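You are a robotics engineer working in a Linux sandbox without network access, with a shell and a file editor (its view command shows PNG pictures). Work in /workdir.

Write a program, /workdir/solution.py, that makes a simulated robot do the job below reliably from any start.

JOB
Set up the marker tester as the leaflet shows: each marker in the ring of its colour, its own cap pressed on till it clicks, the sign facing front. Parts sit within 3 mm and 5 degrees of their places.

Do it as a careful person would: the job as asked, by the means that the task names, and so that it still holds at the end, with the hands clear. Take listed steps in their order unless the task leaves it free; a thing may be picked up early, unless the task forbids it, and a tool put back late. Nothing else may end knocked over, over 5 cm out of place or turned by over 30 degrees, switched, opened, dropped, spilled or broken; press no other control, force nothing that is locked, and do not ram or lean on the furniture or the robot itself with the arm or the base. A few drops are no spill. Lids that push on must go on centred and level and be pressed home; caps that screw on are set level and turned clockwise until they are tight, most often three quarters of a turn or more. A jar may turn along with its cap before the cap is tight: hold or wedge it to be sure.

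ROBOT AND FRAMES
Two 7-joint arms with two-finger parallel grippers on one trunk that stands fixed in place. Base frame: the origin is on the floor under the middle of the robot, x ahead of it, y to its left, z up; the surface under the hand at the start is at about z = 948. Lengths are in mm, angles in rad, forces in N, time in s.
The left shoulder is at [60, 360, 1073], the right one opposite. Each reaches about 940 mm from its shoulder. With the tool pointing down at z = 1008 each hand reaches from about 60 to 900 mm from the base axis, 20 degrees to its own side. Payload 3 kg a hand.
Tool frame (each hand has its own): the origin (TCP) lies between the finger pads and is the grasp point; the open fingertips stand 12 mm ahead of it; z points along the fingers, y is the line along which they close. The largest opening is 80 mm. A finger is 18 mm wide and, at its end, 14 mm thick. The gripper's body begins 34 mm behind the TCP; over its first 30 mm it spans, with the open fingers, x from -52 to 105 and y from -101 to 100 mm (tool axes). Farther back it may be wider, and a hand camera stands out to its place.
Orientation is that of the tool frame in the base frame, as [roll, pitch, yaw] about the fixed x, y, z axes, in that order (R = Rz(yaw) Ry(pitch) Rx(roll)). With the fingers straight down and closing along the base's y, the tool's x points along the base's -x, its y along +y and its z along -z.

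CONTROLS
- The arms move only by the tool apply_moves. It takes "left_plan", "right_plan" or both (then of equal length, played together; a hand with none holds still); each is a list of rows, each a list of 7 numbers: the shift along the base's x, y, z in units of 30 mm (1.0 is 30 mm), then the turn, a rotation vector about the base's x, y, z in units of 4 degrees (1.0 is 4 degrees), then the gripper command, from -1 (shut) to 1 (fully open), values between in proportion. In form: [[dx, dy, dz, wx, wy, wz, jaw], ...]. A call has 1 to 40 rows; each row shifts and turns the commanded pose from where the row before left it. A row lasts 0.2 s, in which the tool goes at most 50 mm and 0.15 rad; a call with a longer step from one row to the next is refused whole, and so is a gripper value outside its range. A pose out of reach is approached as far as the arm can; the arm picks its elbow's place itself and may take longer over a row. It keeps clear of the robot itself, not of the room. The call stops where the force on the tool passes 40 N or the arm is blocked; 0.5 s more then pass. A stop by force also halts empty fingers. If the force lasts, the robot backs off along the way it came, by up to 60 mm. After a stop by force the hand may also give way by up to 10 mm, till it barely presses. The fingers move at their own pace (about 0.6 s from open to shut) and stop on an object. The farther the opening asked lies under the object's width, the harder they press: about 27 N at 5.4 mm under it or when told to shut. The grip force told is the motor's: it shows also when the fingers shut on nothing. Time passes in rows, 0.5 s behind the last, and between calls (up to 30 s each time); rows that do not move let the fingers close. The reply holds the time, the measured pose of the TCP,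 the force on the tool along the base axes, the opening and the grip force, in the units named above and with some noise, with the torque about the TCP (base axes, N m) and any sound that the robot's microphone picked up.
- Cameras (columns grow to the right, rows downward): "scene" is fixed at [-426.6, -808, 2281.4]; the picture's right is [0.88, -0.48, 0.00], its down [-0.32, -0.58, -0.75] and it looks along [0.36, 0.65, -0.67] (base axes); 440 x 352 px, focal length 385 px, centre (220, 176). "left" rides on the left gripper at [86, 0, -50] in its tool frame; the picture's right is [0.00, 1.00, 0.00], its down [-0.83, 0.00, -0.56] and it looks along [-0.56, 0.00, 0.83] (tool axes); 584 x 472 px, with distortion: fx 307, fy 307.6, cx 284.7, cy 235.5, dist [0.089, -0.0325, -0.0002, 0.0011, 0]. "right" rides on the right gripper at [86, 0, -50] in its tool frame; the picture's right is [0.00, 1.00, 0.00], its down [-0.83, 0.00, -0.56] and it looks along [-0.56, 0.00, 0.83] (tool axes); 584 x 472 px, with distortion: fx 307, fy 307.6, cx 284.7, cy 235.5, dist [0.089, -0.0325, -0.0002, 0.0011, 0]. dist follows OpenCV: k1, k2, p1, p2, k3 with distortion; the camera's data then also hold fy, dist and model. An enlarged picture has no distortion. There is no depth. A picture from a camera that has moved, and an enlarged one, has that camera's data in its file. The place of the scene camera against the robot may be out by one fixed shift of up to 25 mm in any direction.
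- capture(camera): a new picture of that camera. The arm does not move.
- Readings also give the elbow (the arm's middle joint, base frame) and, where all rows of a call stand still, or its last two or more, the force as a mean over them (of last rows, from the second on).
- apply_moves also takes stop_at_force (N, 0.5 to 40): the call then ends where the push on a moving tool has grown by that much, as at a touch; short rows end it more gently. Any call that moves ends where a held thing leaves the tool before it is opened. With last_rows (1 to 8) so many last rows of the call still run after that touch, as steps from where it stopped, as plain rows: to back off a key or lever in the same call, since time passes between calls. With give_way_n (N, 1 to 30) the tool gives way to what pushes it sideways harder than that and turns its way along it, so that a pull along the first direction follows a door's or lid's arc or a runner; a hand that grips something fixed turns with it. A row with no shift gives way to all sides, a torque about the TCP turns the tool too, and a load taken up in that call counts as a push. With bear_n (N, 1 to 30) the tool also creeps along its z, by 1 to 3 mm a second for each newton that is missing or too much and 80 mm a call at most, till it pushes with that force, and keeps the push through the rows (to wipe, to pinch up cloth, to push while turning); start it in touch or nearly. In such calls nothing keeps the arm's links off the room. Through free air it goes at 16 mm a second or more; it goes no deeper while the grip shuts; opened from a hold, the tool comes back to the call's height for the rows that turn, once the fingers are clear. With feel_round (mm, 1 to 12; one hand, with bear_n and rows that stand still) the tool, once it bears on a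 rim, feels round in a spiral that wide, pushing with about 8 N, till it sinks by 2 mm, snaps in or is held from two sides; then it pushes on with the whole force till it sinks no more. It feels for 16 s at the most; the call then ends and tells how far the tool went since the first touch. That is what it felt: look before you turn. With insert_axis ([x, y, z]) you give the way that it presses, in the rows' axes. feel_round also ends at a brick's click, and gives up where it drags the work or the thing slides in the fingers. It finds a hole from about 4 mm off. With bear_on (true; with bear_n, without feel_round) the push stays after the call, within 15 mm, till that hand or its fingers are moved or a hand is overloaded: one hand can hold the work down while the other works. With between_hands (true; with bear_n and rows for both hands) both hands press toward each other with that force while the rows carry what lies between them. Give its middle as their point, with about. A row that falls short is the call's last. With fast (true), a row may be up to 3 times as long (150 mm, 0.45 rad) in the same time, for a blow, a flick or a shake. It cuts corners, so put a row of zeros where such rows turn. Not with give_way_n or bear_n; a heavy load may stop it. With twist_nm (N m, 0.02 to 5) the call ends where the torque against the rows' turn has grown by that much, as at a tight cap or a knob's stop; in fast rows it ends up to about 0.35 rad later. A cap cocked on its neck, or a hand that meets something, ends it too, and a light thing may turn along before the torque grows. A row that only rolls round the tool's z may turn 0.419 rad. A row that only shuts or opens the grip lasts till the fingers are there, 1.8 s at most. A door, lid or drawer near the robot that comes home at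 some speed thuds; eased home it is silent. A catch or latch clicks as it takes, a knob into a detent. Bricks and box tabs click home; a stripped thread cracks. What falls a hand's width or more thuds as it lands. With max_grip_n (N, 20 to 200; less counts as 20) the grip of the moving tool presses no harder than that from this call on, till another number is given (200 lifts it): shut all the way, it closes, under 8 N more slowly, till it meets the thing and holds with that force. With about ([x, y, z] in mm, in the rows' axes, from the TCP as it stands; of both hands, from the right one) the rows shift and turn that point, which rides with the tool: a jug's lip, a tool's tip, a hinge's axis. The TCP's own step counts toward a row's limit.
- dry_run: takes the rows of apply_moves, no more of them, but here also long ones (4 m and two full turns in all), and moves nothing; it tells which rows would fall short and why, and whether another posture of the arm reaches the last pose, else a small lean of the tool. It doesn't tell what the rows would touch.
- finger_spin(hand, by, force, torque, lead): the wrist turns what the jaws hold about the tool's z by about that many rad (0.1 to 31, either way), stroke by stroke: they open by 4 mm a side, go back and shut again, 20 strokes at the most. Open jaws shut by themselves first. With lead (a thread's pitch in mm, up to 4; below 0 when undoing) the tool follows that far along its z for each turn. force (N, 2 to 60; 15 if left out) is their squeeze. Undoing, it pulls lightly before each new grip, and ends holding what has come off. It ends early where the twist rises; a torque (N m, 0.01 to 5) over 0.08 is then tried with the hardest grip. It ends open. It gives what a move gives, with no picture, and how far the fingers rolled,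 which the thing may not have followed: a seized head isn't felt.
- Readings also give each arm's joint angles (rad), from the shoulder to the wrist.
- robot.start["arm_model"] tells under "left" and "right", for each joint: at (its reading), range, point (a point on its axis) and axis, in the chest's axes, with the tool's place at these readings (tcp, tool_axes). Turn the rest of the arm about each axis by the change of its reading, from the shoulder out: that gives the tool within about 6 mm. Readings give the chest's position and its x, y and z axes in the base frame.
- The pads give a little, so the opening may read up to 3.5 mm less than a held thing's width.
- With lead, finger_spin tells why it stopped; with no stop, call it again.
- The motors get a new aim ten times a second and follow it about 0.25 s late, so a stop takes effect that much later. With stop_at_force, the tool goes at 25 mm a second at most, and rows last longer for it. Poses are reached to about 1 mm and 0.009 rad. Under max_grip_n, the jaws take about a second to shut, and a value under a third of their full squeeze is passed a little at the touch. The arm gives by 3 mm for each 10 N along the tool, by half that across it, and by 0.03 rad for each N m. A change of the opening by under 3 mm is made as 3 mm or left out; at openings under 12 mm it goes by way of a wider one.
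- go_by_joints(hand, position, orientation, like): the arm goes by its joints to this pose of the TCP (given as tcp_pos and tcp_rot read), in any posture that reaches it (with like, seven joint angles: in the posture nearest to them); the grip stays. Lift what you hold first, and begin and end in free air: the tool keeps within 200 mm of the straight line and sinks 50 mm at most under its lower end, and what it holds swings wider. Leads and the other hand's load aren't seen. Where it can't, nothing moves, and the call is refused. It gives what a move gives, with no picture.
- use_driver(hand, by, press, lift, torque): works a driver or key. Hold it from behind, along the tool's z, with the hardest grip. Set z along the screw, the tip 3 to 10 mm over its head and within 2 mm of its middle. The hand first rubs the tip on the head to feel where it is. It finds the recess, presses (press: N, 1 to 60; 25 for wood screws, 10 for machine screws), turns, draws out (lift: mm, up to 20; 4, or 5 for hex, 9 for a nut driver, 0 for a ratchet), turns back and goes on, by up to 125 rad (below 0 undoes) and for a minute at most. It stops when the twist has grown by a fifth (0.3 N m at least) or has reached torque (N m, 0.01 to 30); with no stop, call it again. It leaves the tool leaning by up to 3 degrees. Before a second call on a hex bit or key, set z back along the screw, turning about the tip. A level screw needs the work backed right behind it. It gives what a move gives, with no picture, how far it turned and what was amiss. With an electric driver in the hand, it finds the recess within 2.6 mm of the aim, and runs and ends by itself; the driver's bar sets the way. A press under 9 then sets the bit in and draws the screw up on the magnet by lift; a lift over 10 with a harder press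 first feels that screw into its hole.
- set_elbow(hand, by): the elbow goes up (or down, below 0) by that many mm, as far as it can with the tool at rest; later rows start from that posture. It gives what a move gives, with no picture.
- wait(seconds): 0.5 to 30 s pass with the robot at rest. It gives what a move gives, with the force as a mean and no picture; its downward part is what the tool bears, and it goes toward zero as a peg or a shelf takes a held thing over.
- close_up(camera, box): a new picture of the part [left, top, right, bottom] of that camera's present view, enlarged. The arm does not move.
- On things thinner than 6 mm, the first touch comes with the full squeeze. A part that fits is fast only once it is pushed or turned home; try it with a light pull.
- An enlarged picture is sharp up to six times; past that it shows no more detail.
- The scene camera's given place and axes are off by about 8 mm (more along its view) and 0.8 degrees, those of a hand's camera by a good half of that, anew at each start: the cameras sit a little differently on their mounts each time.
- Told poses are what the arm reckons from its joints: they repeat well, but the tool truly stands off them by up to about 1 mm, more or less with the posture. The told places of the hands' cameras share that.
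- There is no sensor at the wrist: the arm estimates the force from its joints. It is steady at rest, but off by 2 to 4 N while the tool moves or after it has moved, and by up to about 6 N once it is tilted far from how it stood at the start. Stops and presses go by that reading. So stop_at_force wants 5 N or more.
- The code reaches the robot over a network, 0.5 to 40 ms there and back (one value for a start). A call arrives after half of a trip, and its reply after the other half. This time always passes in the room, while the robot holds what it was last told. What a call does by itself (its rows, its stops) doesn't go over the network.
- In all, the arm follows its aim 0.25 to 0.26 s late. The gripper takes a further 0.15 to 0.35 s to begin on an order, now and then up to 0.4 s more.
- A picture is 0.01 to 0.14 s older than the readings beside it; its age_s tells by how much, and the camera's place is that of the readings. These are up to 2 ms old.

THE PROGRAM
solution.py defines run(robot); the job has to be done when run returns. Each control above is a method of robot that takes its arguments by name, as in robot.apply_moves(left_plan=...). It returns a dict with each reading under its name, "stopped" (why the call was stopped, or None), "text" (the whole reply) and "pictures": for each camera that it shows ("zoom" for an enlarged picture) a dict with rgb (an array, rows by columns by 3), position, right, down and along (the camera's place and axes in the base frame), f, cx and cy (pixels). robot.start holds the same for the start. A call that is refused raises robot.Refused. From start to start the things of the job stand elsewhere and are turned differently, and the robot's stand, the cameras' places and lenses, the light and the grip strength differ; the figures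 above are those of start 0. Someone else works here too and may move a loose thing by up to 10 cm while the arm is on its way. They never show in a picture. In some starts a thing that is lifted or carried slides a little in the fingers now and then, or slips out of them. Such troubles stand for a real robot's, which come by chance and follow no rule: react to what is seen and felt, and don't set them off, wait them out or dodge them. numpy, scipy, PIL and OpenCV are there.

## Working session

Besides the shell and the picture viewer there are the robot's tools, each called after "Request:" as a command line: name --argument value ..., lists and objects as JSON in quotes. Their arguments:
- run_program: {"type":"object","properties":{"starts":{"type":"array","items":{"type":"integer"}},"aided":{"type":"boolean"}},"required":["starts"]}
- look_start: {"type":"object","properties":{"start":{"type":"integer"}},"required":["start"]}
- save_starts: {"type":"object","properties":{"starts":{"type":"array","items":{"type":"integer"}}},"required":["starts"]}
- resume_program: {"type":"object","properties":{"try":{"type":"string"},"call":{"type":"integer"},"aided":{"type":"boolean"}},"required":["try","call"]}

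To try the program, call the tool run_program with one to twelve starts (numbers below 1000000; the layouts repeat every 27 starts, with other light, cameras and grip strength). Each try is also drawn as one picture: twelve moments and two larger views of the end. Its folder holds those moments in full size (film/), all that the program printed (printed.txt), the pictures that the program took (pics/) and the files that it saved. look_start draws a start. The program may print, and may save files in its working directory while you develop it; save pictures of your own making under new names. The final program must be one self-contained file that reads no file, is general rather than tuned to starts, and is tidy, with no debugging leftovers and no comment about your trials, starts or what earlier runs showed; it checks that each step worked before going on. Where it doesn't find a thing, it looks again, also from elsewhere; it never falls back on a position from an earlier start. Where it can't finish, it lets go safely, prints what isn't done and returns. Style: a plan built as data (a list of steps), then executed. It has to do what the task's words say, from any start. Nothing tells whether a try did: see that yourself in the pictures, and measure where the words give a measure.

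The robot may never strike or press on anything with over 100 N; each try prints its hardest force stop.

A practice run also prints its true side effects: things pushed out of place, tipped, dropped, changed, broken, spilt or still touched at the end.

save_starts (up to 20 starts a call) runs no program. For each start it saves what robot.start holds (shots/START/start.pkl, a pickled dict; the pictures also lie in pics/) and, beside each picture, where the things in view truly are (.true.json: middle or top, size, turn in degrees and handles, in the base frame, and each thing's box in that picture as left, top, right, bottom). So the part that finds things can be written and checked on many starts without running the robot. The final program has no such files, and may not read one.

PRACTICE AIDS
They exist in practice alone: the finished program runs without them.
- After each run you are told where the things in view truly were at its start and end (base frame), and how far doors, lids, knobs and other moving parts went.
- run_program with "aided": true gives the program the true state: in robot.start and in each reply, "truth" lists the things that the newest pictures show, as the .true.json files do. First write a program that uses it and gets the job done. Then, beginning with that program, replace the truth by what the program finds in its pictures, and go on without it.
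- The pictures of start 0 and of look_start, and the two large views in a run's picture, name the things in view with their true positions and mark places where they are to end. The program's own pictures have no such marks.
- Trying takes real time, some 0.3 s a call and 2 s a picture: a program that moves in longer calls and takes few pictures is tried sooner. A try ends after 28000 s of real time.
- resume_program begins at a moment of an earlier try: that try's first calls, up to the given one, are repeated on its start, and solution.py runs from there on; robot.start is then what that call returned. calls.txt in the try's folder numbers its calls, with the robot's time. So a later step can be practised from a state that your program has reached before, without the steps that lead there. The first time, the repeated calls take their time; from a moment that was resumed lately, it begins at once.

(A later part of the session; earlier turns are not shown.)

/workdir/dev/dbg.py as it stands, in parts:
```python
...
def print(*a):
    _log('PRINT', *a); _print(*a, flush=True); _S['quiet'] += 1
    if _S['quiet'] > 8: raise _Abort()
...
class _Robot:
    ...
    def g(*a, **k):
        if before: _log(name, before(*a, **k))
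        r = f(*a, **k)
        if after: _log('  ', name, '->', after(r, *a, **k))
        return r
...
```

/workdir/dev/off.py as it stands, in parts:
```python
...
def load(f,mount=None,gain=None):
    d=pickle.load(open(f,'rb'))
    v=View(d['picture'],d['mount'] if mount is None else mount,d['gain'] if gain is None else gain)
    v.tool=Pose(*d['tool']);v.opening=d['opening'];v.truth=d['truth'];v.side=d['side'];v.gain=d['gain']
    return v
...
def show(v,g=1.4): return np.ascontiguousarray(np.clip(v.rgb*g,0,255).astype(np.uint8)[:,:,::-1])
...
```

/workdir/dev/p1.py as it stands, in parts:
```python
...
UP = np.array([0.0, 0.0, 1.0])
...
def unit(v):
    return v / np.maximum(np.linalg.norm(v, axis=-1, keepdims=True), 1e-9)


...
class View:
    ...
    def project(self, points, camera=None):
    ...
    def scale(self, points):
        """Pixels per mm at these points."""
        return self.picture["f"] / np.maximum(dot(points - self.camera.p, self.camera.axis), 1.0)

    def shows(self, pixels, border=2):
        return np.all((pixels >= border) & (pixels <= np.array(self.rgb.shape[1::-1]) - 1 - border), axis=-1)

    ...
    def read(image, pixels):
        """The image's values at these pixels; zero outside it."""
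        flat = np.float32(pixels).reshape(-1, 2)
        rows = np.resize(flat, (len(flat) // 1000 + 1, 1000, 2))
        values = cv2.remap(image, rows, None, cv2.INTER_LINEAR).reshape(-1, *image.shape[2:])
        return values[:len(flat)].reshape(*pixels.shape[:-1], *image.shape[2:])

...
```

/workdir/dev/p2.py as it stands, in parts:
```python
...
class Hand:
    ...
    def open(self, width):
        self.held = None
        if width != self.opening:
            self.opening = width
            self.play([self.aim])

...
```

```bash
cd /workdir && grep -v "look ->" runs/012_start3/log.txt | grep -v "fit f.*shift" | cut -c1-260 | head -120
```

```text
[    6    9]    find_stand -> (array([736., 106., 959.]), np.float64(0.0))
[   47   74]    calibrate -> kit [741.2 110.2 959.7] yaw -0.16 L [2.97, 1.74, -4.8, -0.19, 0.29, 0.24] R [2.37, -1.98, 9.27, 0.11, 0.83, -0.01] gains [0.96, 1.03, 1.03] [0.88, 0.86, 0.81] ['blue', 'purple', 'black', 'red', 'orange', 'green']
[   57   90]    sight_sign -> sign at [ 754.9 -171.1 1045.8] tilt 0.9 head -94 err [-0.1  0.9 -0.2] (tilt 1 yaw 270.0)
[   57   90]    find_sign -> sign at [ 754.9 -171.1 1045.8] tilt 0.9 head -94 err [-0.1  0.9 -0.2] (tilt 1 yaw 270.0) faces 90
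[   62   98]    refit -> (True, 'blue cap at [790.4 -45.  981.6] tilt 1.1 head -166 err [ 0.4  0.  -0.4] (tilt 0 yaw 0.0)')
[   62   98]    refit -> (True, 'purple cap at [ 649.8 -104.6  982. ] tilt 0.1 head -102 err [-0.2  0.4 -0. ] (tilt 0 yaw 0.0)')
[   62   98]    refit -> (True, 'black cap at [ 720.  -105.   981.8] tilt 0.7 head 172 err [-0.  -0.  -0.2] (tilt 0 yaw 0.0)')
[   62   98]    refit -> (True, 'red cap at [ 790.3 -105.2  981.5] tilt 0.9 head -178 err [ 0.3 -0.2 -0.5] (tilt 0 yaw 0.0)')
[   62   99]    refit -> (False, 'orange cap: none')
[   62   99]    refit -> (True, 'orange cap at [650.1 -44.7 981.8] tilt 0.3 head 178 err [ 0.1  0.3 -0.2] (tilt 0 yaw 0.0)')
[   62   99]    refit -> (True, 'green cap at [720.3 -44.8 981.5] tilt 0.5 head -170 err [ 0.3  0.2 -0.5] (tilt 0 yaw 0.0)')
[   71  110]    refit -> (True, 'blue marker at [ 650.1  285.2 1023. ] tilt 0.2 head -48 err [0.1 0.2 1. ] (tilt 0 yaw 0.0)')
[   71  111]    refit -> (True, 'purple marker at [ 720.7  344.9 1023.3] tilt 0.7 head 153 err [ 0.7 -0.1  1.3] (tilt 0 yaw 0.0)')
[   71  111]    refit -> (True, 'black marker at [ 650.   345.7 1023.1] tilt 0.8 head -58 err [0.  0.7 1.1] (tilt 0 yaw 0.0)')
[   71  111]    refit -> (True, 'red marker at [ 790.1  284.5 1023.4] tilt 0.3 head 76 err [ 0.1 -0.5  1.4] (tilt 0 yaw 0.0)')
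[   71  112]    refit -> (True, 'orange marker at [ 720.   284.7 1023.4] tilt 0.6 head 86 err [-0.  -0.3  1.4] (tilt 0 yaw 0.0)')
[   71  112]    refit -> (True, 'green marker at [ 790.1  345.1 1023.5] tilt 0.4 head -54 err [0.1 0.1 1.5] (tilt 0 yaw 0.0)')
[   71  112] put_in_place black marker call 69
[   71  112]    choose_transfer -> black marker final=True left cost 3.6 open 30 pick [ 648.3  346.1 1044. ] az -20 tilt 39 place [ 752.3   59.1 1071.5] az -30 tilt 40
[   77  118]    refit -> (True, 'black marker at [ 652.7  344.3 1023.3] tilt 0.2 head -60 err [ 2.7 -0.7  1.3] (tilt 0 yaw 0.0)')
[   80  123]    feel -> touched=False off [-1.8 -0.3 -0.1] F [0.7, -0.1, 0.9]
[   82  127]    grip -> opening 17.9 at [ 649.2  344.7 1044. ] aim [ 651.   344.9 1044.1] elbow [141.0, 419.1, 1384.0] call 77
[   90  145]    sight_held_rod -> goal off [0.3 0.1 0.1] elbow [202.9, 226.1, 1334.1]
[   95  155]    feel -> touched=False off [0.6 0.1 1.3] F [2.0, -0.5, 2.4]
[   98  163]    refit -> (True, 'black marker at [ 755.2   57.7 1051.1] tilt 2.8 head 148 err [ 1.2 -0.3  1.1] (tilt 0 yaw -10.0)')
[   98  163]    put_in_place -> DONE black marker at [ 755.2   57.7 1051.1] tilt 2.8 head 148 err [ 1.2 -0.3  1.1] (tilt 0 yaw -10.0)
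[   98  163] put_in_place blue marker call 87
[   98  163]    choose_transfer -> blue marker final=True left cost 3.1 open 30 pick [ 648.4  285.5 1044. ] az -10 tilt 35 place [ 752.7  162.8 1071.7] az -20 tilt 35
[  103  172]    refit -> (True, 'blue marker at [ 650.6  285.2 1022.9] tilt 0.5 head -172 err [0.6 0.2 0.9] (tilt 0 yaw 0.0)')
[  106  176]    feel -> touched=False off [ 0.5  0.7 -0.4] F [0.4, 0.4, -0.2]
[  108  180]    grip -> opening 17.9 at [ 649.2  286.4 1043.4] aim [ 648.7  285.5 1043.8] elbow [141.9, 349.2, 1389.0] call 95
[  114  192]    sight_held_rod -> goal off [-0.1  0.3  0.1] elbow [193.0, 240.0, 1346.1]
[  118  203]    feel -> touched=False off [1.2 0.2 0.1] F [1.3, -1.2, 0.1]
[  120  213]    refit -> (True, 'blue marker at [ 755.3  162.1 1051. ] tilt 1.5 head 156 err [1.3 0.1 1. ] (tilt 0 yaw -9.0)')
[  120  213]    put_in_place -> DONE blue marker at [ 755.3  162.1 1051. ] tilt 1.5 head 156 err [1.3 0.1 1. ] (tilt 0 yaw -9.0)
[  120  213] put_in_place purple marker call 104
[  120  213]    choose_transfer -> purple marker final=True left cost 7.2 open 30 pick [ 718.4  345.3 1043.9] az -10 tilt 46 place [ 752.   110.2 1071.3] az -0 tilt 45
[  125  221]    refit -> (True, 'purple marker at [ 720.1  345.4 1023. ] tilt 1.4 head 179 err [0.1 0.4 1. ] (tilt 0 yaw 0.0)')
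[  129  226]    feel -> touched=False off [-0.6  0.4  0.2] F [0.1, 0.1, -0.8]
[  131  231]    grip -> opening 17.1 at [ 716.8  345.9 1043.8] aim [ 717.5  345.7 1043.6] elbow [197.0, 293.1, 1362.1] call 112
[  139  254]    sight_held_rod -> goal off [-0.8  0.4  0. ] elbow [189.0, 224.0, 1341.0]
[  140  260]    stopped: stopped in row 6 (left hand): the force on the tool changed by as much as was asked; the commanded pose now li call 118
[  142  260]    feel -> touched=True off [-0.6 -0.  29. ] F [0.9, 0.5, 0.3]
[  144  266]    sight_held_rod -> goal off [-0.5  0.3 -0. ] elbow [186.1, 226.0, 1343.1]
[  145  275]    stopped: stopped in row 7 (left hand): the force on the tool changed by as much as was asked; the commanded pose now li call 124
[  147  275]    feel -> touched=True off [-0.5 -0.6 29.1] F [-0.4, -0.3, 1.4]
[  149  281]    sight_held_rod -> goal off [-0.4  0.2 -0.2] elbow [187.2, 227.8, 1343.0]
[  153  292]    feel -> touched=False off [ 0.7 -0.1  2.3] F [0.0, 1.0, 5.7]
[  157  304]    refit -> (True, 'purple marker at [ 754.6  110.1 1051.4] tilt 3.3 head -180 err [0.6 0.1 1.4] (tilt 0 yaw 11.0)')
[  157  304]    put_in_place -> DONE purple marker at [ 754.6  110.1 1051.4] tilt 3.3 head -180 err [0.6 0.1 1.4] (tilt 0 yaw 11.0)
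[  157  304] put_in_place purple cap call 134
[  157  305]    choose_transfer -> purple cap final=True left cost 6.2 open 32 pick [ 649.1 -103.4  997.8] az -60 tilt 30 place [ 752.9  110.9 1118.2] az -30 tilt 30
[  165  317]    refit -> (True, 'purple cap at [ 650.8 -105.7  981.9] tilt 0.7 head 145 err [ 0.8 -0.7 -0.1] (tilt 0 yaw 0.0)')
[  168  323]    feel -> touched=False off [ 0.5  0.4 -0.7] F [0.0, 0.8, 0.6]
[  170  327]    grip -> opening 19.0 at [ 650.3 -104.1  997.4] aim [ 649.9 -104.3  997.6] elbow [227.0, 209.1, 1310.0] call 142
[  178  345]    sight_held_rod -> goal off [ 0.6 -0.   0.2] elbow [210.9, 274.0, 1349.9]
[  181  354]    feel -> touched=False off [ 0.8 -0.7  2.6] F [-0.7, 0.6, 4.4]
[  181  365]    heard snap call 149
[  184  365]    press_down -> at [ 753.4  110.4 1117.5] F [-1.1, 1.2, 22.2]
[  188  376]    refit -> (True, 'purple cap at [ 753.9  110.5 1102.6] tilt 3.9 head 146 err [-0.1  0.5  0.6] (tilt 0 yaw 30.0)')
[  188  376]    put_in_place -> DONE purple cap at [ 753.9  110.5 1102.6] tilt 3.9 head 146 err [-0.1  0.5  0.6] (tilt 0 yaw 30.0)
[  188  376] put_in_place black cap call 153
[  188  376]    choose_transfer -> black cap final=True left cost 6.9 open 32 pick [ 719.2 -103.9  997.7] az -60 tilt 25 place [ 753.2   59.1 1118.3] az -50 tilt 25
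[  194  387]    refit -> (True, 'black cap at [ 721.2 -105.8  981.8] tilt 0.4 head 169 err [ 1.2 -0.8 -0.2] (tilt 0 yaw 0.0)')
[  199  393]    feel -> touched=False off [ 0.5 -0.1 -0.5] F [-0.1, 1.1, 0.6]
[  201  398]    grip -> opening 19.0 at [ 720.8 -105.   997.6] aim [ 720.4 -104.7  997.7] elbow [273.0, 194.1, 1256.9] call 162
[  206  411]    sight_held_rod -> goal off [ 0.3 -0.3 -0.1] elbow [243.1, 265.1, 1326.0]
[  209  422]    feel -> touched=False off [ 0.6 -0.1  2.7] F [-1.2, 0.5, 5.7]
[  209  432]    heard snap call 169
[  212  432]    press_down -> at [ 753.5   58.8 1117.1] F [-0.6, 0.1, 21.6]
[  216  443]    refit -> (True, 'black cap at [ 753.8   59.3 1101.9] tilt 5.5 head 130 err [-0.2  1.3 -0.1] (tilt 0 yaw 10.0)')
[  216  443] PRINT Trying again: the black cap does not sit in its place
[  216  443] put_in_place blue cap call 173
[  216  443]    choose_transfer -> blue cap final=False right cost 4.8 open 32 pick [789.8 -45.5 997.7] az 50 tilt 11 place [610.7  90.2 999.1] az 40 tilt 10
[  228  461]    refit -> (True, 'blue cap at [790.5 -44.6 981.7] tilt 1.3 head -141 err [ 0.5  0.4 -0.3] (tilt 0 yaw 0.0)')
[  232  466]    feel -> touched=False off [-1.7 -0.1  0.2] F [0.4, 1.7, 0.6]
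[  234  471]    grip -> opening 18.6 at [788.1 -45.4 998.3] aim [789.8 -45.3 997.9] elbow [326.2, -267.1, 1238.1] call 183
[  243  497]    feel -> touched=False off [0.5 0.3 0.5] F [0.1, 0.3, 1.3]
[  245  503]    choose_transfer -> blue cap final=True left cost 5.0 open 32 pick [611.3  92.4 997.6] az -30 tilt 30 place [ 753.2  163.1 1118.2] az -40 tilt 30
[  254  517]    refit -> (True, 'blue cap at [612.7  90.2 981.7] tilt 0.7 head 153 err [ 0.7  0.2 -0.3] (tilt 0 yaw -9.0)')
[  258  522]    feel -> touched=False off [-0.  -0.4 -0.3] F [0.5, 0.9, -0.3]
[  260  526]    grip -> opening 18.6 at [611.3  90.6 997.1] aim [611.2  91.  997.5] elbow [167.9, 294.9, 1374.1] call 200
[  264  540]    sight_held_rod -> goal off [-0.9  0.2  0.3] elbow [211.8, 302.9, 1357.2]
[  268  551]    feel -> touched=False off [0.3 0.3 2.7] F [0.0, 0.7, 3.9]
[  268  561]    heard snap call 207
[  270  561]    press_down -> at [ 752.5  164.6 1116.8] F [-1.3, 0.5, 23.1]
[  275  573]    refit -> (True, 'blue cap at [ 754.3  162.6 1102.3] tilt 2.6 head 142 err [0.3 0.6 0.3] (tilt 0 yaw -19.0)')
[  275  573]    put_in_place -> DONE blue cap at [ 754.3  162.6 1102.3] tilt 2.6 head 142 err [0.3 0.6 0.3] (tilt 0 yaw -19.0)
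[  275  573] put_in_place black cap call 211
[  275  574]    choose_transfer -> black cap final=True right cost 6.7 open 32 pick [ 751.4   59.2 1117.3] az 45 tilt 40 place [ 752.4   57.2 1117.9] az 30 tilt 40
[  284  588]    refit -> (True, 'black cap at [ 754.1   57.8 1101.6] tilt 0.8 head 128 err [ 0.1 -0.2 -0.4] (tilt 0 yaw 10.0)')
[  287  593]    feel -> touched=False off [ 0.3  0.7 -1. ] F [1.4, 1.5, 1.8]
[  289  598]    grip -> opening 19.0 at [ 752.8   57.4 1116.3] aim [ 752.5   56.7 1117.1] elbow [262.0, -256.2, 1308.1] call 221
[  294  610] PRINT Trying again: the place for the black cap is not where it was
[  294  618]    stopped: stopped in row 10 (right hand): the force on the tool passed its limit at 44 N (the readings are from after th call 227
[  296  618] PRINT While making safe: the right hand was stopped on its way: stopped in row 10 (right hand): the force on the tool passed its limit at 44 N (the readings are from after the stop); the commanded pose is now the measured one
[  296  618] put_in_place black cap call 227
[  296  618] PRINT Trying again: the black cap has no marker to go on
[  299  633]    stopped: stopped in row 3 (right hand): the force on the tool passed its limit at 52 N (the readings are from after the call 231
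[  300  633] PRINT While making safe: the right hand was stopped on its way: stopped in row 3 (right hand): the force on the tool passed its limit at 52 N (the readings are from after the stop); the commanded pose is now the measured one
[  300  633] put_in_place black cap call 231
[  300  633] PRINT Trying again: the black cap has no marker to go on
[  301  643]    stopped: stopped in row 3 (right hand): the force on the tool passed its limit at 44 N (the readings are from after the call 234
[  302  643] PRINT While making safe: the right hand was stopped on its way: stopped in row 3 (right hand): the force on the tool passed its limit at 44 N (the readings are from after the stop); the commanded pose is now the measured one
[  302  643] put_in_place black cap call 234
[  302  643] PRINT Trying again: the black cap has no marker to go on
[  303  652]    stopped: stopped in row 3 (right hand): the force on the tool passed its limit at 43 N (the readings are from after the call 237
[  304  652] PRINT While making safe: the right hand was stopped on its way: stopped in row 3 (right hand): the force on the tool passed its limit at 43 N (the readings are from after the stop); the commanded pose is now the measured one
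```

View /workdir/runs/012_start3/film.png

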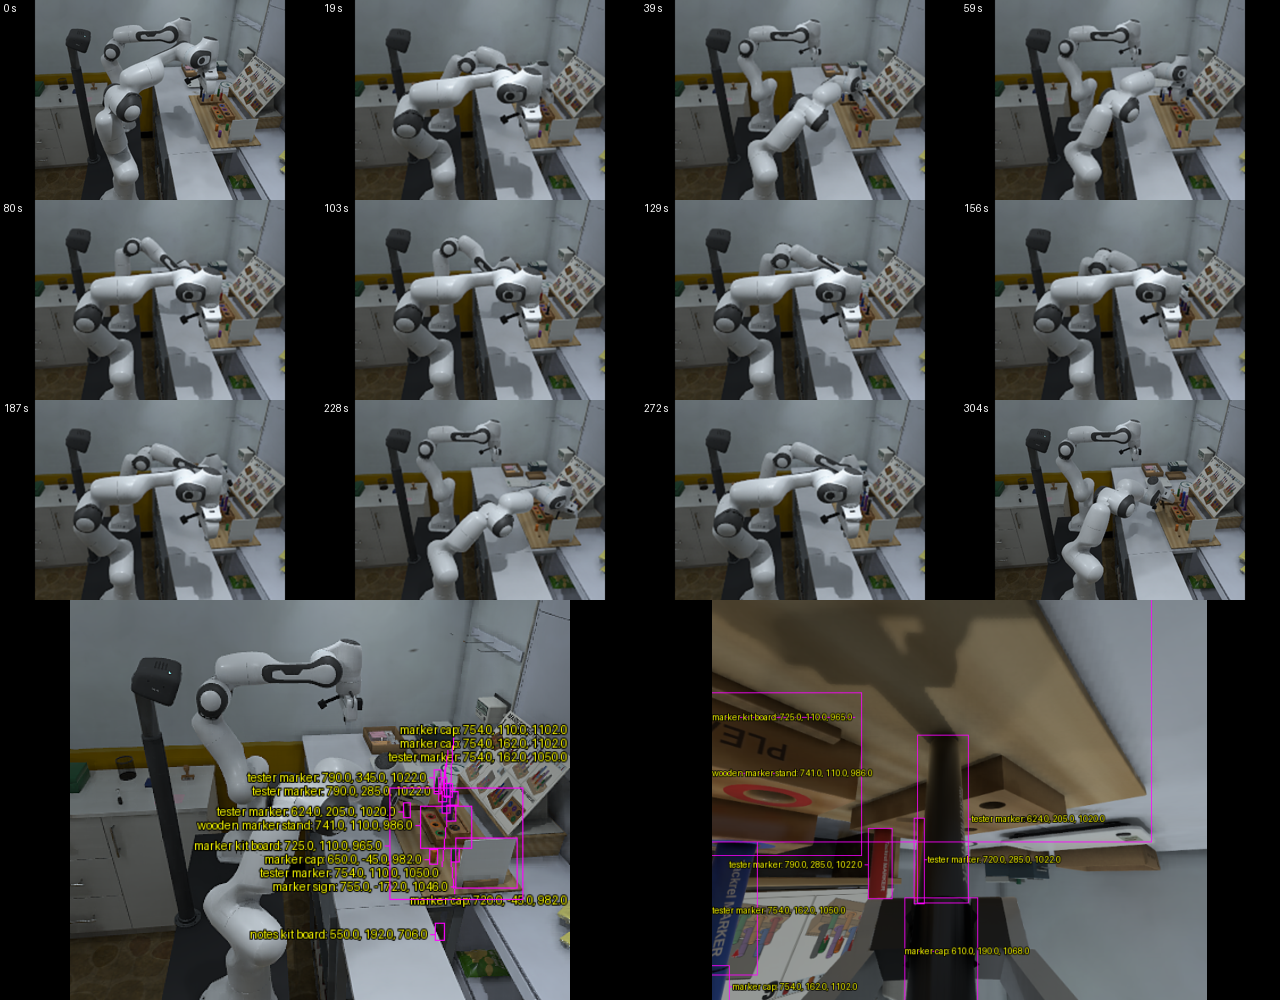

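```bash
cd /workdir && grep -v "look ->" runs/012_start0/log.txt | grep -v "fit f.*shift" | cut -c1-200 | sed -n '2,2p;18,62p'; echo; grep -v "look ->" runs/012_start3/log.txt | sed -n '/put_in_place black marker/,/put_in_place purple cap/p' | grep "fit f" | cut -c1-150
```

```text
[   47   72]    calibrate -> kit [741.2  59.6 959.6] yaw -0.19 L [0.44, 1.01, 4.5, -0.26, 0.34, 0.03] R [1.46, -0.13, -5.54, 0.27, -0.16, 0.51] gains [1.31, 1.42, 1.52] [0.86, 0.87, 0.87] ['blue', 'pu
[   71  108]    choose_transfer -> blue marker final=True right cost 3.4 open 30 pick [ 648.5  233.3 1039.9] az 49 tilt 45 place [ 752.5  110.5 1067.2] az 30 tilt 45
[   88  128]    refit -> (False, 'blue marker at [ 649.7  235.  1023.3] tilt 0.6 head -37 err [-0.3  0.   1.3] (tilt 0 yaw 0.0)')
[   88  128] PRINT Trying again: the blue marker is no longer where it was
[   90  131] put_in_place black marker call 79
[   90  132]    choose_transfer -> black marker final=True left cost 3.5 open 30 pick [ 648.3  295.6 1044.2] az -20 tilt 39 place [ 752.3    8.6 1071.4] az -30 tilt 40
[  108  156]    refit -> (True, 'black marker at [ 649.   295.4 1023.2] tilt 0.6 head -95 err [-1.   0.4  1.2] (tilt 0 yaw 0.0)')
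[  112  159]    feel -> touched=False off [-0.4  0.7 -0.7] F [1.5, 0.6, 2.0]
[  114  163]    grip -> opening 17.2 at [ 647.   296.9 1043.5] aim [ 647.2  295.9 1044. ] elbow [145.1, 398.0, 1385.9] call 90
[  122  181]    sight_held_rod -> goal off [ 0.2  0.2 -0. ] elbow [209.9, 206.0, 1319.2]
[  125  191]    feel -> touched=False off [0.7 0.1 1. ] F [1.1, -2.0, 6.8]
[  128  200]    refit -> (True, 'black marker at [ 755.5    7.4 1051.2] tilt 2.8 head 149 err [ 1.5 -0.6  1.2] (tilt 0 yaw -10.0)')
[  128  200]    put_in_place -> DONE black marker at [ 755.5    7.4 1051.2] tilt 2.8 head 149 err [ 1.5 -0.6  1.2] (tilt 0 yaw -10.0)
[  128  200] put_in_place purple marker call 100
[  128  200]    choose_transfer -> purple marker final=True left cost 5.7 open 30 pick [ 719.9  296.  1044.2] az -70 tilt 36 place [ 753.1   60.9 1071.6] az -50 tilt 35
[  134  207]    refit -> (True, 'purple marker at [ 720.1  294.1 1023.4] tilt 1.1 head 116 err [ 0.1 -0.9  1.4] (tilt 0 yaw 0.0)')
[  138  211]    feel -> touched=False off [-0.4 -0.4  0.1] F [1.2, -1.4, 1.3]
[  140  215]    grip -> opening 17.7 at [ 719.   295.8 1044.3] aim [ 719.4  296.1 1044.3] elbow [232.1, 315.0, 1347.0] call 108
[  147  235]    sight_held_rod -> goal off [-0.   0.3  0. ] elbow [223.9, 240.9, 1329.0]
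[  151  243]    feel -> touched=False off [ 0.6 -0.2  2.4] F [0.9, -1.3, 5.1]
[  155  253]    refit -> (True, 'purple marker at [ 754.3   59.8 1051.2] tilt 0.3 head 69 err [ 0.3 -0.2  0.2] (tilt 0 yaw 20.0)')
[  155  253]    put_in_place -> DONE purple marker at [ 754.3   59.8 1051.2] tilt 0.3 head 69 err [ 0.3 -0.2  0.2] (tilt 0 yaw 20.0)
[  155  253] put_in_place blue marker call 118
[  155  253] find blue marker
[  164  270]    refit -> (True, 'blue marker at [ 649.6  234.6 1023.4] tilt 0.4 head -23 err [-0.4 -0.4  1.4] (tilt 0 yaw 0.0)')
[  164  270]    find -> blue marker at [ 649.6  234.6 1023.4] tilt 0.4 head -23 err [-0.4 -0.4  1.4] (tilt 0 yaw 0.0)
[  164  270]    choose_transfer -> blue marker final=True left cost 4.0 open 30 pick [ 648.   234.8 1044.4] az -10 tilt 35 place [ 753.2  112.9 1071.6] az -50 tilt 35
[  169  277]    refit -> (True, 'blue marker at [ 650.6  235.  1023.1] tilt 0.6 head -152 err [ 0.6 -0.   1.1] (tilt 0 yaw 0.0)')
[  172  282]    feel -> touched=False off [ 0.4 -1.  -0.2] F [1.0, 1.7, 1.5]
[  175  287]    grip -> opening 17.7 at [ 649.   234.3 1044.1] aim [ 648.7  235.2 1044. ] elbow [146.2, 337.9, 1387.0] call 134
[  182  306]    sight_held_rod -> goal off [-0.2  0.4  0.1] elbow [221.0, 269.8, 1343.0]
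[  186  318]    feel -> touched=False off [-0.5 -0.6  2.1] F [0.5, 0.5, 4.3]
[  188  327]    refit -> (True, 'blue marker at [ 754.3  110.8 1051.1] tilt 0.9 head 117 err [ 0.3 -1.2  1.1] (tilt 0 yaw -39.0)')
[  188  327]    put_in_place -> DONE blue marker at [ 754.3  110.8 1051.1] tilt 0.9 head 117 err [ 0.3 -1.2  1.1] (tilt 0 yaw -39.0)
[  188  327] put_in_place purple cap call 144
[  188  327]    choose_transfer -> purple cap final=True left cost 5.8 open 32 pick [ 648.8 -153.6  997.8] az -50 tilt 35 place [ 752.5   60.2 1118. ] az -20 tilt 35
[  196  339]    refit -> (True, 'purple cap at [ 650.3 -155.9  982.2] tilt 1.0 head 136 err [ 0.3 -0.9  0.2] (tilt 0 yaw 0.0)')
[  200  344]    feel -> touched=False off [-0.1  0.7 -0.5] F [1.6, 0.0, 3.4]
[  202  347]    grip -> opening 18.7 at [ 648.9 -153.7  997.3] aim [ 649.  -154.4  997.8] elbow [208.0, 163.0, 1287.0] call 152
[  208  362]    sight_held_rod -> goal off [-0.4 -0.   0.1] elbow [196.9, 225.1, 1337.0]
[  211  373]    feel -> touched=False off [ 0.1 -0.1  3. ] F [0.8, 0.3, 6.0]
[  211  383]    heard snap call 160
[  214  383]    press_down -> at [ 750.3   61.4 1116.8] F [0.3, 0.3, 21.6]
[  218  395]    refit -> (True, 'purple cap at [ 754.    59.9 1101.2] tilt 4.9 head 161 err [-0.  -0.1 -0.8] (tilt 0 yaw 30.0)')
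[  218  395] PRINT Trying again: the purple cap does not sit in its place
[  218  395] put_in_place black cap call 164

[   77  118]       fit f26 v[22] black q0.85 m0.30 shift [ 3.  -1.9  0.2] turn [-0.5 -0.3 -0. ]
[   90  145]       fit f27 v[23] black q0.82 m0.33 shift [-0.3  0.8 -1.5] turn [ 0.2 -0.1  0. ]
[   90  145]       fit f28 v[23] black q0.99 m0.02 shift [0.3 0.1 0.1] turn [0.1 0.1 0. ]
[   98  163]       fit f29 v[24] black q0.82 m0.30 shift [4.3 0.1 0.5] turn [-0.1 -2.8 -0. ]
[  103  172]       fit f30 v[25] blue q0.93 m0.26 shift [ 1.2 -0.1 -0.1] turn [-0.1 -0.6 -0. ]
[  114  192]       fit f31 v[26] blue q0.86 m0.39 shift [ 2.1  0.  -2.2] turn [-0.2 -0.7 -0. ]
[  114  192]       fit f32 v[26] blue q0.99 m0.02 shift [-0.2  0.2  0.1] turn [ 0.1 -0.1 -0. ]
[  120  213]       fit f33 v[27] blue q0.85 m0.32 shift [2.6 0.2 0.4] turn [-0.1 -1.5  0. ]
[  125  221]       fit f34 v[28] purple q0.87 m0.31 shift [ 0.3  0.9 -0.3] turn [ 0.3 -0.8 -0. ]
[  139  254]       fit f35 v[29] purple q0.80 m0.45 shift [ 1.4  0.8 -1.2] turn [ 0.3  0.1 -0. ]
[  139  254]       fit f36 v[29] purple q0.97 m0.05 shift [-0.8  0.5  0. ] turn [-0.  -0.1 -0. ]
[  144  266]       fit f37 v[30] purple q0.82 m0.44 shift [-0.1  0.1  0.1] turn [0.  0.1 0. ]
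[  144  266]       fit f38 v[30] purple q0.99 m0.02 shift [-0.5  0.3 -0. ] turn [-0. -0.  0.]
[  149  281]       fit f39 v[31] purple q0.71 m0.49 shift [-0.3  0.   0. ] turn [-0.   0.3 -0. ]
[  149  281]       fit f40 v[31] purple q1.00 m0.01 shift [-0.4  0.2 -0.2] turn [ 0.1 -0.  -0. ]
[  157  304]       fit f41 v[32] purple q0.92 m0.30 shift [ 4.  -0.1  0.8] turn [ 0.  -3.3 -0. ]
```

```bash
cd /workdir && grep "fit f" runs/012_start0/log.txt | sed -n '/blue q/p' | head -8 | cut -c1-120; python3 - <<'E'
import cv2,numpy as np
fs=['3/f026','3/f027','3/f028','3/f029','3/f035','3/f036','3/f039','3/f041','0/f026','3/f043','3/f044','3/f045']
ims=[cv2.resize(cv2.imread('/workdir/runs/012_start%s.jpg'%f)[:,:584],(490,396),interpolation=cv2.INTER_AREA) for f in fs]
cv2.imwrite('/tmp/m.png',np.vstack([np.hstack(ims[i:i+4]) for i in range(0,len(ims),4)]))
E
```

```text
[    9   14]       fit f1 v[3] blue q0.97 m0.04 shift [-0.8  1.2  2.3] turn [ 0.   0.3 -0.4]
[   12   19]       fit f2 v[4] blue q0.98 m0.04 shift [-0.6  2.   1.7] turn [ 0.3  0.2 -0.4]
[   14   21]       fit f3 v[5] blue q0.97 m0.05 shift [-3.   2.6  2. ] turn [ 0.2  0.3 -0.4]
[   16   25]       fit f4 v[6] blue q0.95 m0.07 shift [-1.9 -0.1  2.6] turn [ 0.   0.4 -0.4]
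[   18   29]       fit f5 v[7] blue q0.95 m0.06 shift [-3.2 -0.7  2.5] turn [-0.2  0.3 -0.4]
[   20   32]       fit f6 v[8] blue q0.96 m0.05 shift [-1.4 -0.3  0.4] turn [-0.1  0.4 -0.4]
[   29   45]       fit f7 v[10] blue q0.96 m0.06 shift [ 0.5  1.7 -2.2] turn [-0.  -0.2  0.4]
[   31   49]       fit f8 v[11] blue q0.97 m0.05 shift [ 2.3 -0.4 -1.3] turn [-0.2 -0.1  0.3]
```

View /tmp/m.png

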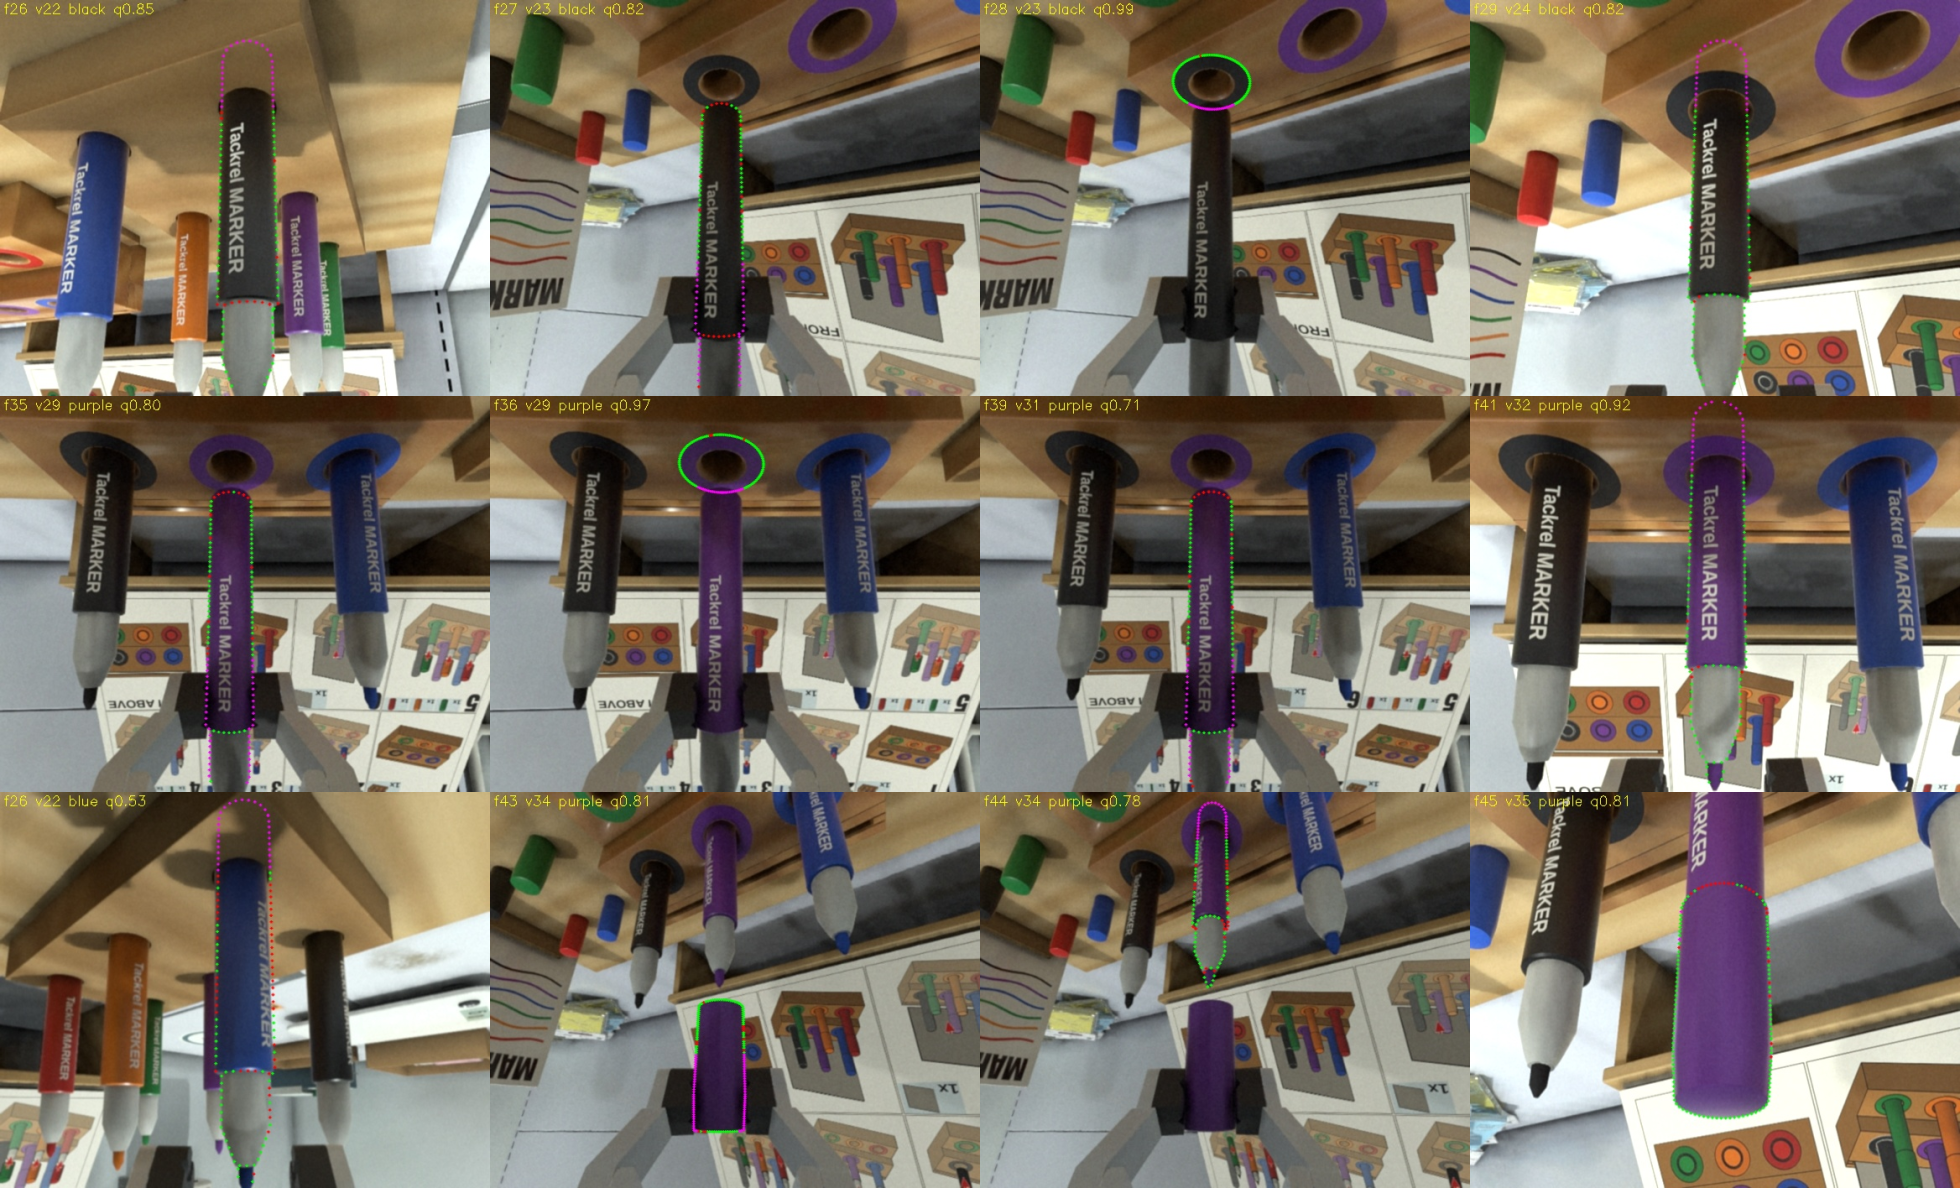

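```bash
cd /workdir && cat > /tmp/t7.py <<'E'
exec(open('/workdir/dev/off.py').read())
def widths(v,foot,hs,r0):
    out=[]
    for h in hs:
        c=foot+h*UP;ray=c-v.camera.p;ac=unit(np.cross(ray,UP));d=np.linalg.norm(ray[:2])
        e=[]
        for sg in (-1,1):
            ts=np.arange(r0-1.5,r0+1.5,.03)
            P=c+(sg*ts)[:,None,None]*ac+np.linspace(-2,2,9)[None,:,None]*UP
            px=v.project(P)
            if not v.shows(px).all(): e.append(np.nan);continue
            prof=v.read(v.rgb,px).mean(1);g=np.linalg.norm(gaussian_filter1d(prof,3,axis=0,order=1),axis=1)
            t=ts[g.argmax()];e.append(t*d/np.hypot(d,t))
        out.append(np.mean(e))
    return np.array(out)
np.set_printoptions(precision=2)
hs=[32,40,50,60,70,80,88]
for s,n,foot in ((3,22,(650,345,959)),(3,25,(650,285,959)),(3,28,(720,345,959)),(3,24,(754,58,986.5)),(3,27,(754,162,986.5)),(3,32,(754,110,986.5)),(0,22,(650,235,959))):
    v=load(f'runs/012_start{s}/v{n:03d}.pkl');print(s,n,'scale %.1f'%v.scale(np.array(foot)+60*UP),widths(v,np.array(foot,float),hs,8.9),widths(v,np.array(foot,float),[96,100,104],7.2))
hs=[4,10,16,22,28,34,38,43]
for s,n,foot in ((3,33,(650,-105,959)),(3,35,(754,110,1078.5)),(3,36,(720,-105,959)),(3,38,(754,58,1078.5))):
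    v=load(f'runs/012_start{s}/v{n:03d}.pkl');print(s,n,'scale %.1f'%v.scale(np.array(foot)+20*UP),widths(v,np.array(foot,float),hs,9.5))
ims=[]
for s,n,c in ((3,26,0),(3,29,0)):
    v=load(f'runs/012_start{s}/v{n:03d}.pkl');print([t for t in v.truth if 'marker' in t['name'] and t['centre'][2]>1060])
    im=show(v,2);ims.append(cv2.resize(im[60:180,220:340],(600,600),interpolation=cv2.INTER_CUBIC));ims.append(cv2.resize(im[340:460,220:340],(600,600),interpolation=cv2.INTER_CUBIC))
cv2.imwrite('/tmp/m.png',cv2.resize(np.hstack(ims),(1920,480)))
E
python3 /tmp/t7.py
```

```text
3 22 scale 3.8 [8.62 8.63 8.82 8.75 8.78 8.77 8.74] [7.3  7.32 7.29]
3 25 scale 4.0 [8.63 8.59 8.94 8.72 9.33 9.02 9.25] [7.35 7.32 7.32]
3 28 scale 3.7 [8.81 8.85 8.79 8.93 8.87 9.09 9.09] [7.12 6.96 6.97]
3 24 scale 3.8 [8.82 8.77 8.79 8.81 9.03 8.99 8.87] [7.14 7.14 7.12]
3 27 scale 4.0 [9.12 8.65 8.87 8.9  8.91 9.18 9.15] [7.05 7.17 7.11]
3 32 scale 3.7 [8.82 8.84 8.85 9.14 9.12 8.68 8.94] [7.35 7.32 7.38]
0 22 scale 3.7 [8.76 8.78 8.79 8.73 9.09 9.08 8.66] [7.79 6.62 6.75]
3 33 scale 5.7 [9.21 9.51 9.57 9.6  9.83 9.83 9.85 9.25]
3 35 scale 5.6 [9.74 9.46 9.57 9.95 9.95 9.83 9.85 9.25]
3 36 scale 5.7 [9.56 9.74 9.53 9.56 9.55 9.56 9.34 9.45]
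3 38 scale 5.6 [9.76 9.79 9.82 9.83 9.86 9.89 9.82 9.33]
[{'name': 'tester marker', 'centre': [754.0, 163.0, 1096.0], 'size': [18.0, 18.0, 127.0], 'yaw': -99.0, 'tilt': 0, 'foot_top_z': [1032.0, 1159.0]}, {'name': 'marker tester leaflet', 'centre': [988.0, 170.0, 1171.0], 'size': [420.0, 193.0, 265.0], 'yaw': -90.0, 'tilt': 0, 'foot_top_z': [1038.0, 1303.0]}]
[{'name': 'tester marker', 'centre': [754.0, 110.0, 1092.0], 'size': [18.0, 18.0, 127.0], 'yaw': -78.0, 'tilt': 1, 'foot_top_z': [1028.0, 1156.0]}, {'name': 'marker tester leaflet', 'centre': [988.0, 170.0, 1171.0], 'size': [420.0, 193.0, 265.0], 'yaw': -90.0, 'tilt': 0, 'foot_top_z': [1038.0, 1303.0]}]
```

View /tmp/m.png

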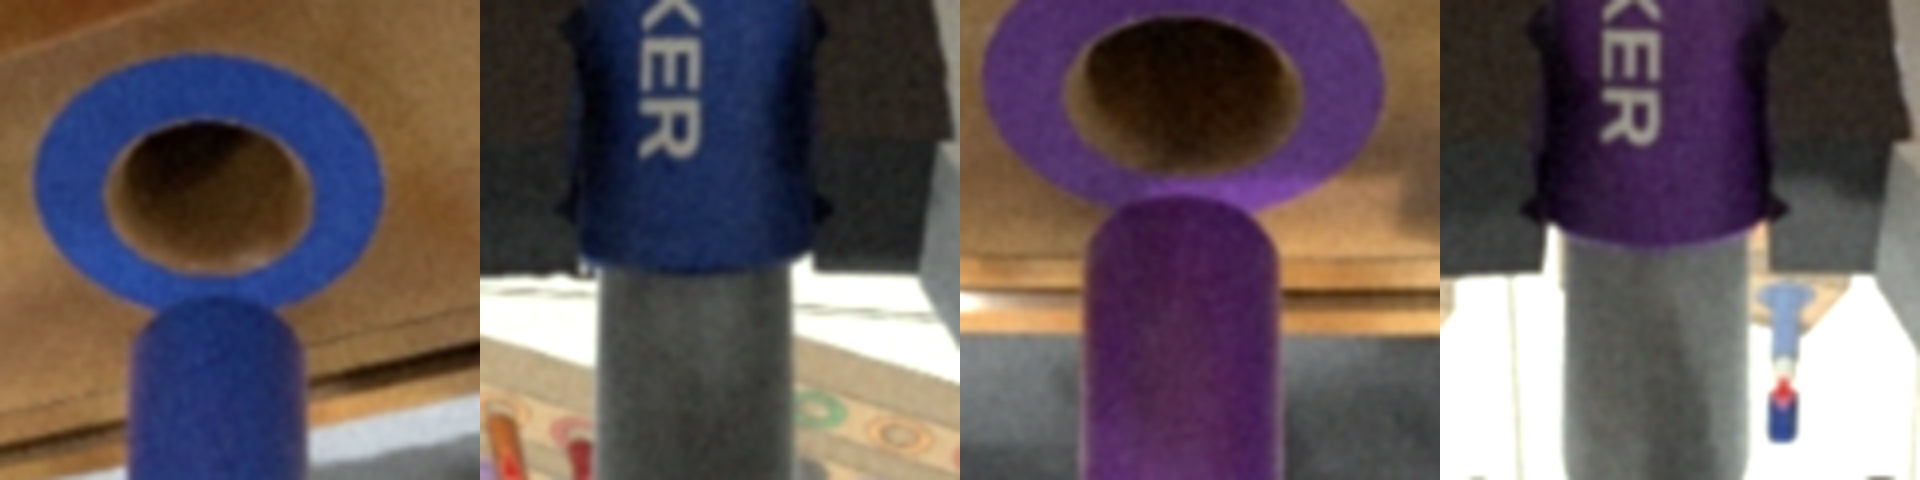

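```bash
cd /workdir && sed -n '/^def fit(/,/^def ring_band/p' dev/p1.py
```

```text
def fit(views, bodies, guess, spread, reaches=(5, 2.5, 1.2, 0.7), usable=None, start=None):
    """Moves a set of convex bodies (corners, colour) until their outlines lie on the edges in the pictures.

    `spread` tells how far the pose may be from the guess, along and about its own axes, and `usable` picks
    the points of the outline that nothing hides.
    """
    everything = np.vstack([corners for corners, _ in bodies])
    pivot, spacing = everything.mean(0), np.linalg.norm(np.ptp(everything, axis=0)) / 60
    change = np.zeros(6) if start is None else start
    for reach in reaches:
        pose, seen, total, whole = guess.nudged(change, pivot), [], 0, 0
        for view in views:
            for colour, points, normals in silhouette(view, bodies, pose, spacing):
                placed = pose(points)
                keep = usable(view, placed) if usable and len(points) else np.ones(len(points), bool)
                if keep.any():
                    found, good = find_edges(view, placed[keep], normals[keep], colour, reach)
                    weights = normals[keep] / (view.scale(placed[keep])[:, None] + 1.3)
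                    seen.append((view, points[keep][good], found[good], weights[good]))
                total, whole = total + keep.sum(), whole + len(keep)
        if sum(len(points) for _, points, _, _ in seen) < 12:
            return Fit(guess, 0.0, 1.0)

        def gaps(trial):
            moved = guess.nudged(trial, pivot)
            return np.concatenate([dot(view.project(moved(points)) - found, weights)
                                   for view, points, found, weights in seen])

        def residuals(trial):
            gap = gaps(trial) / (0.25 * reach)
            return np.append(0.5 * np.sign(gap) * np.sqrt(np.log1p(gap * gap)), trial / spread)

        change = least_squares(residuals, change, method="lm", max_nfev=120).x
    gap, total = abs(gaps(change)), max(total, 0.6 * whole, 50 * len(views))
    return Fit(guess.nudged(change, pivot), np.sum(gap < 0.5) / total,
               1 - np.sum(np.exp(-(gap / 0.3) ** 2)) / total)


def ring_band(radius, centre=(0, 0, 0)):
```

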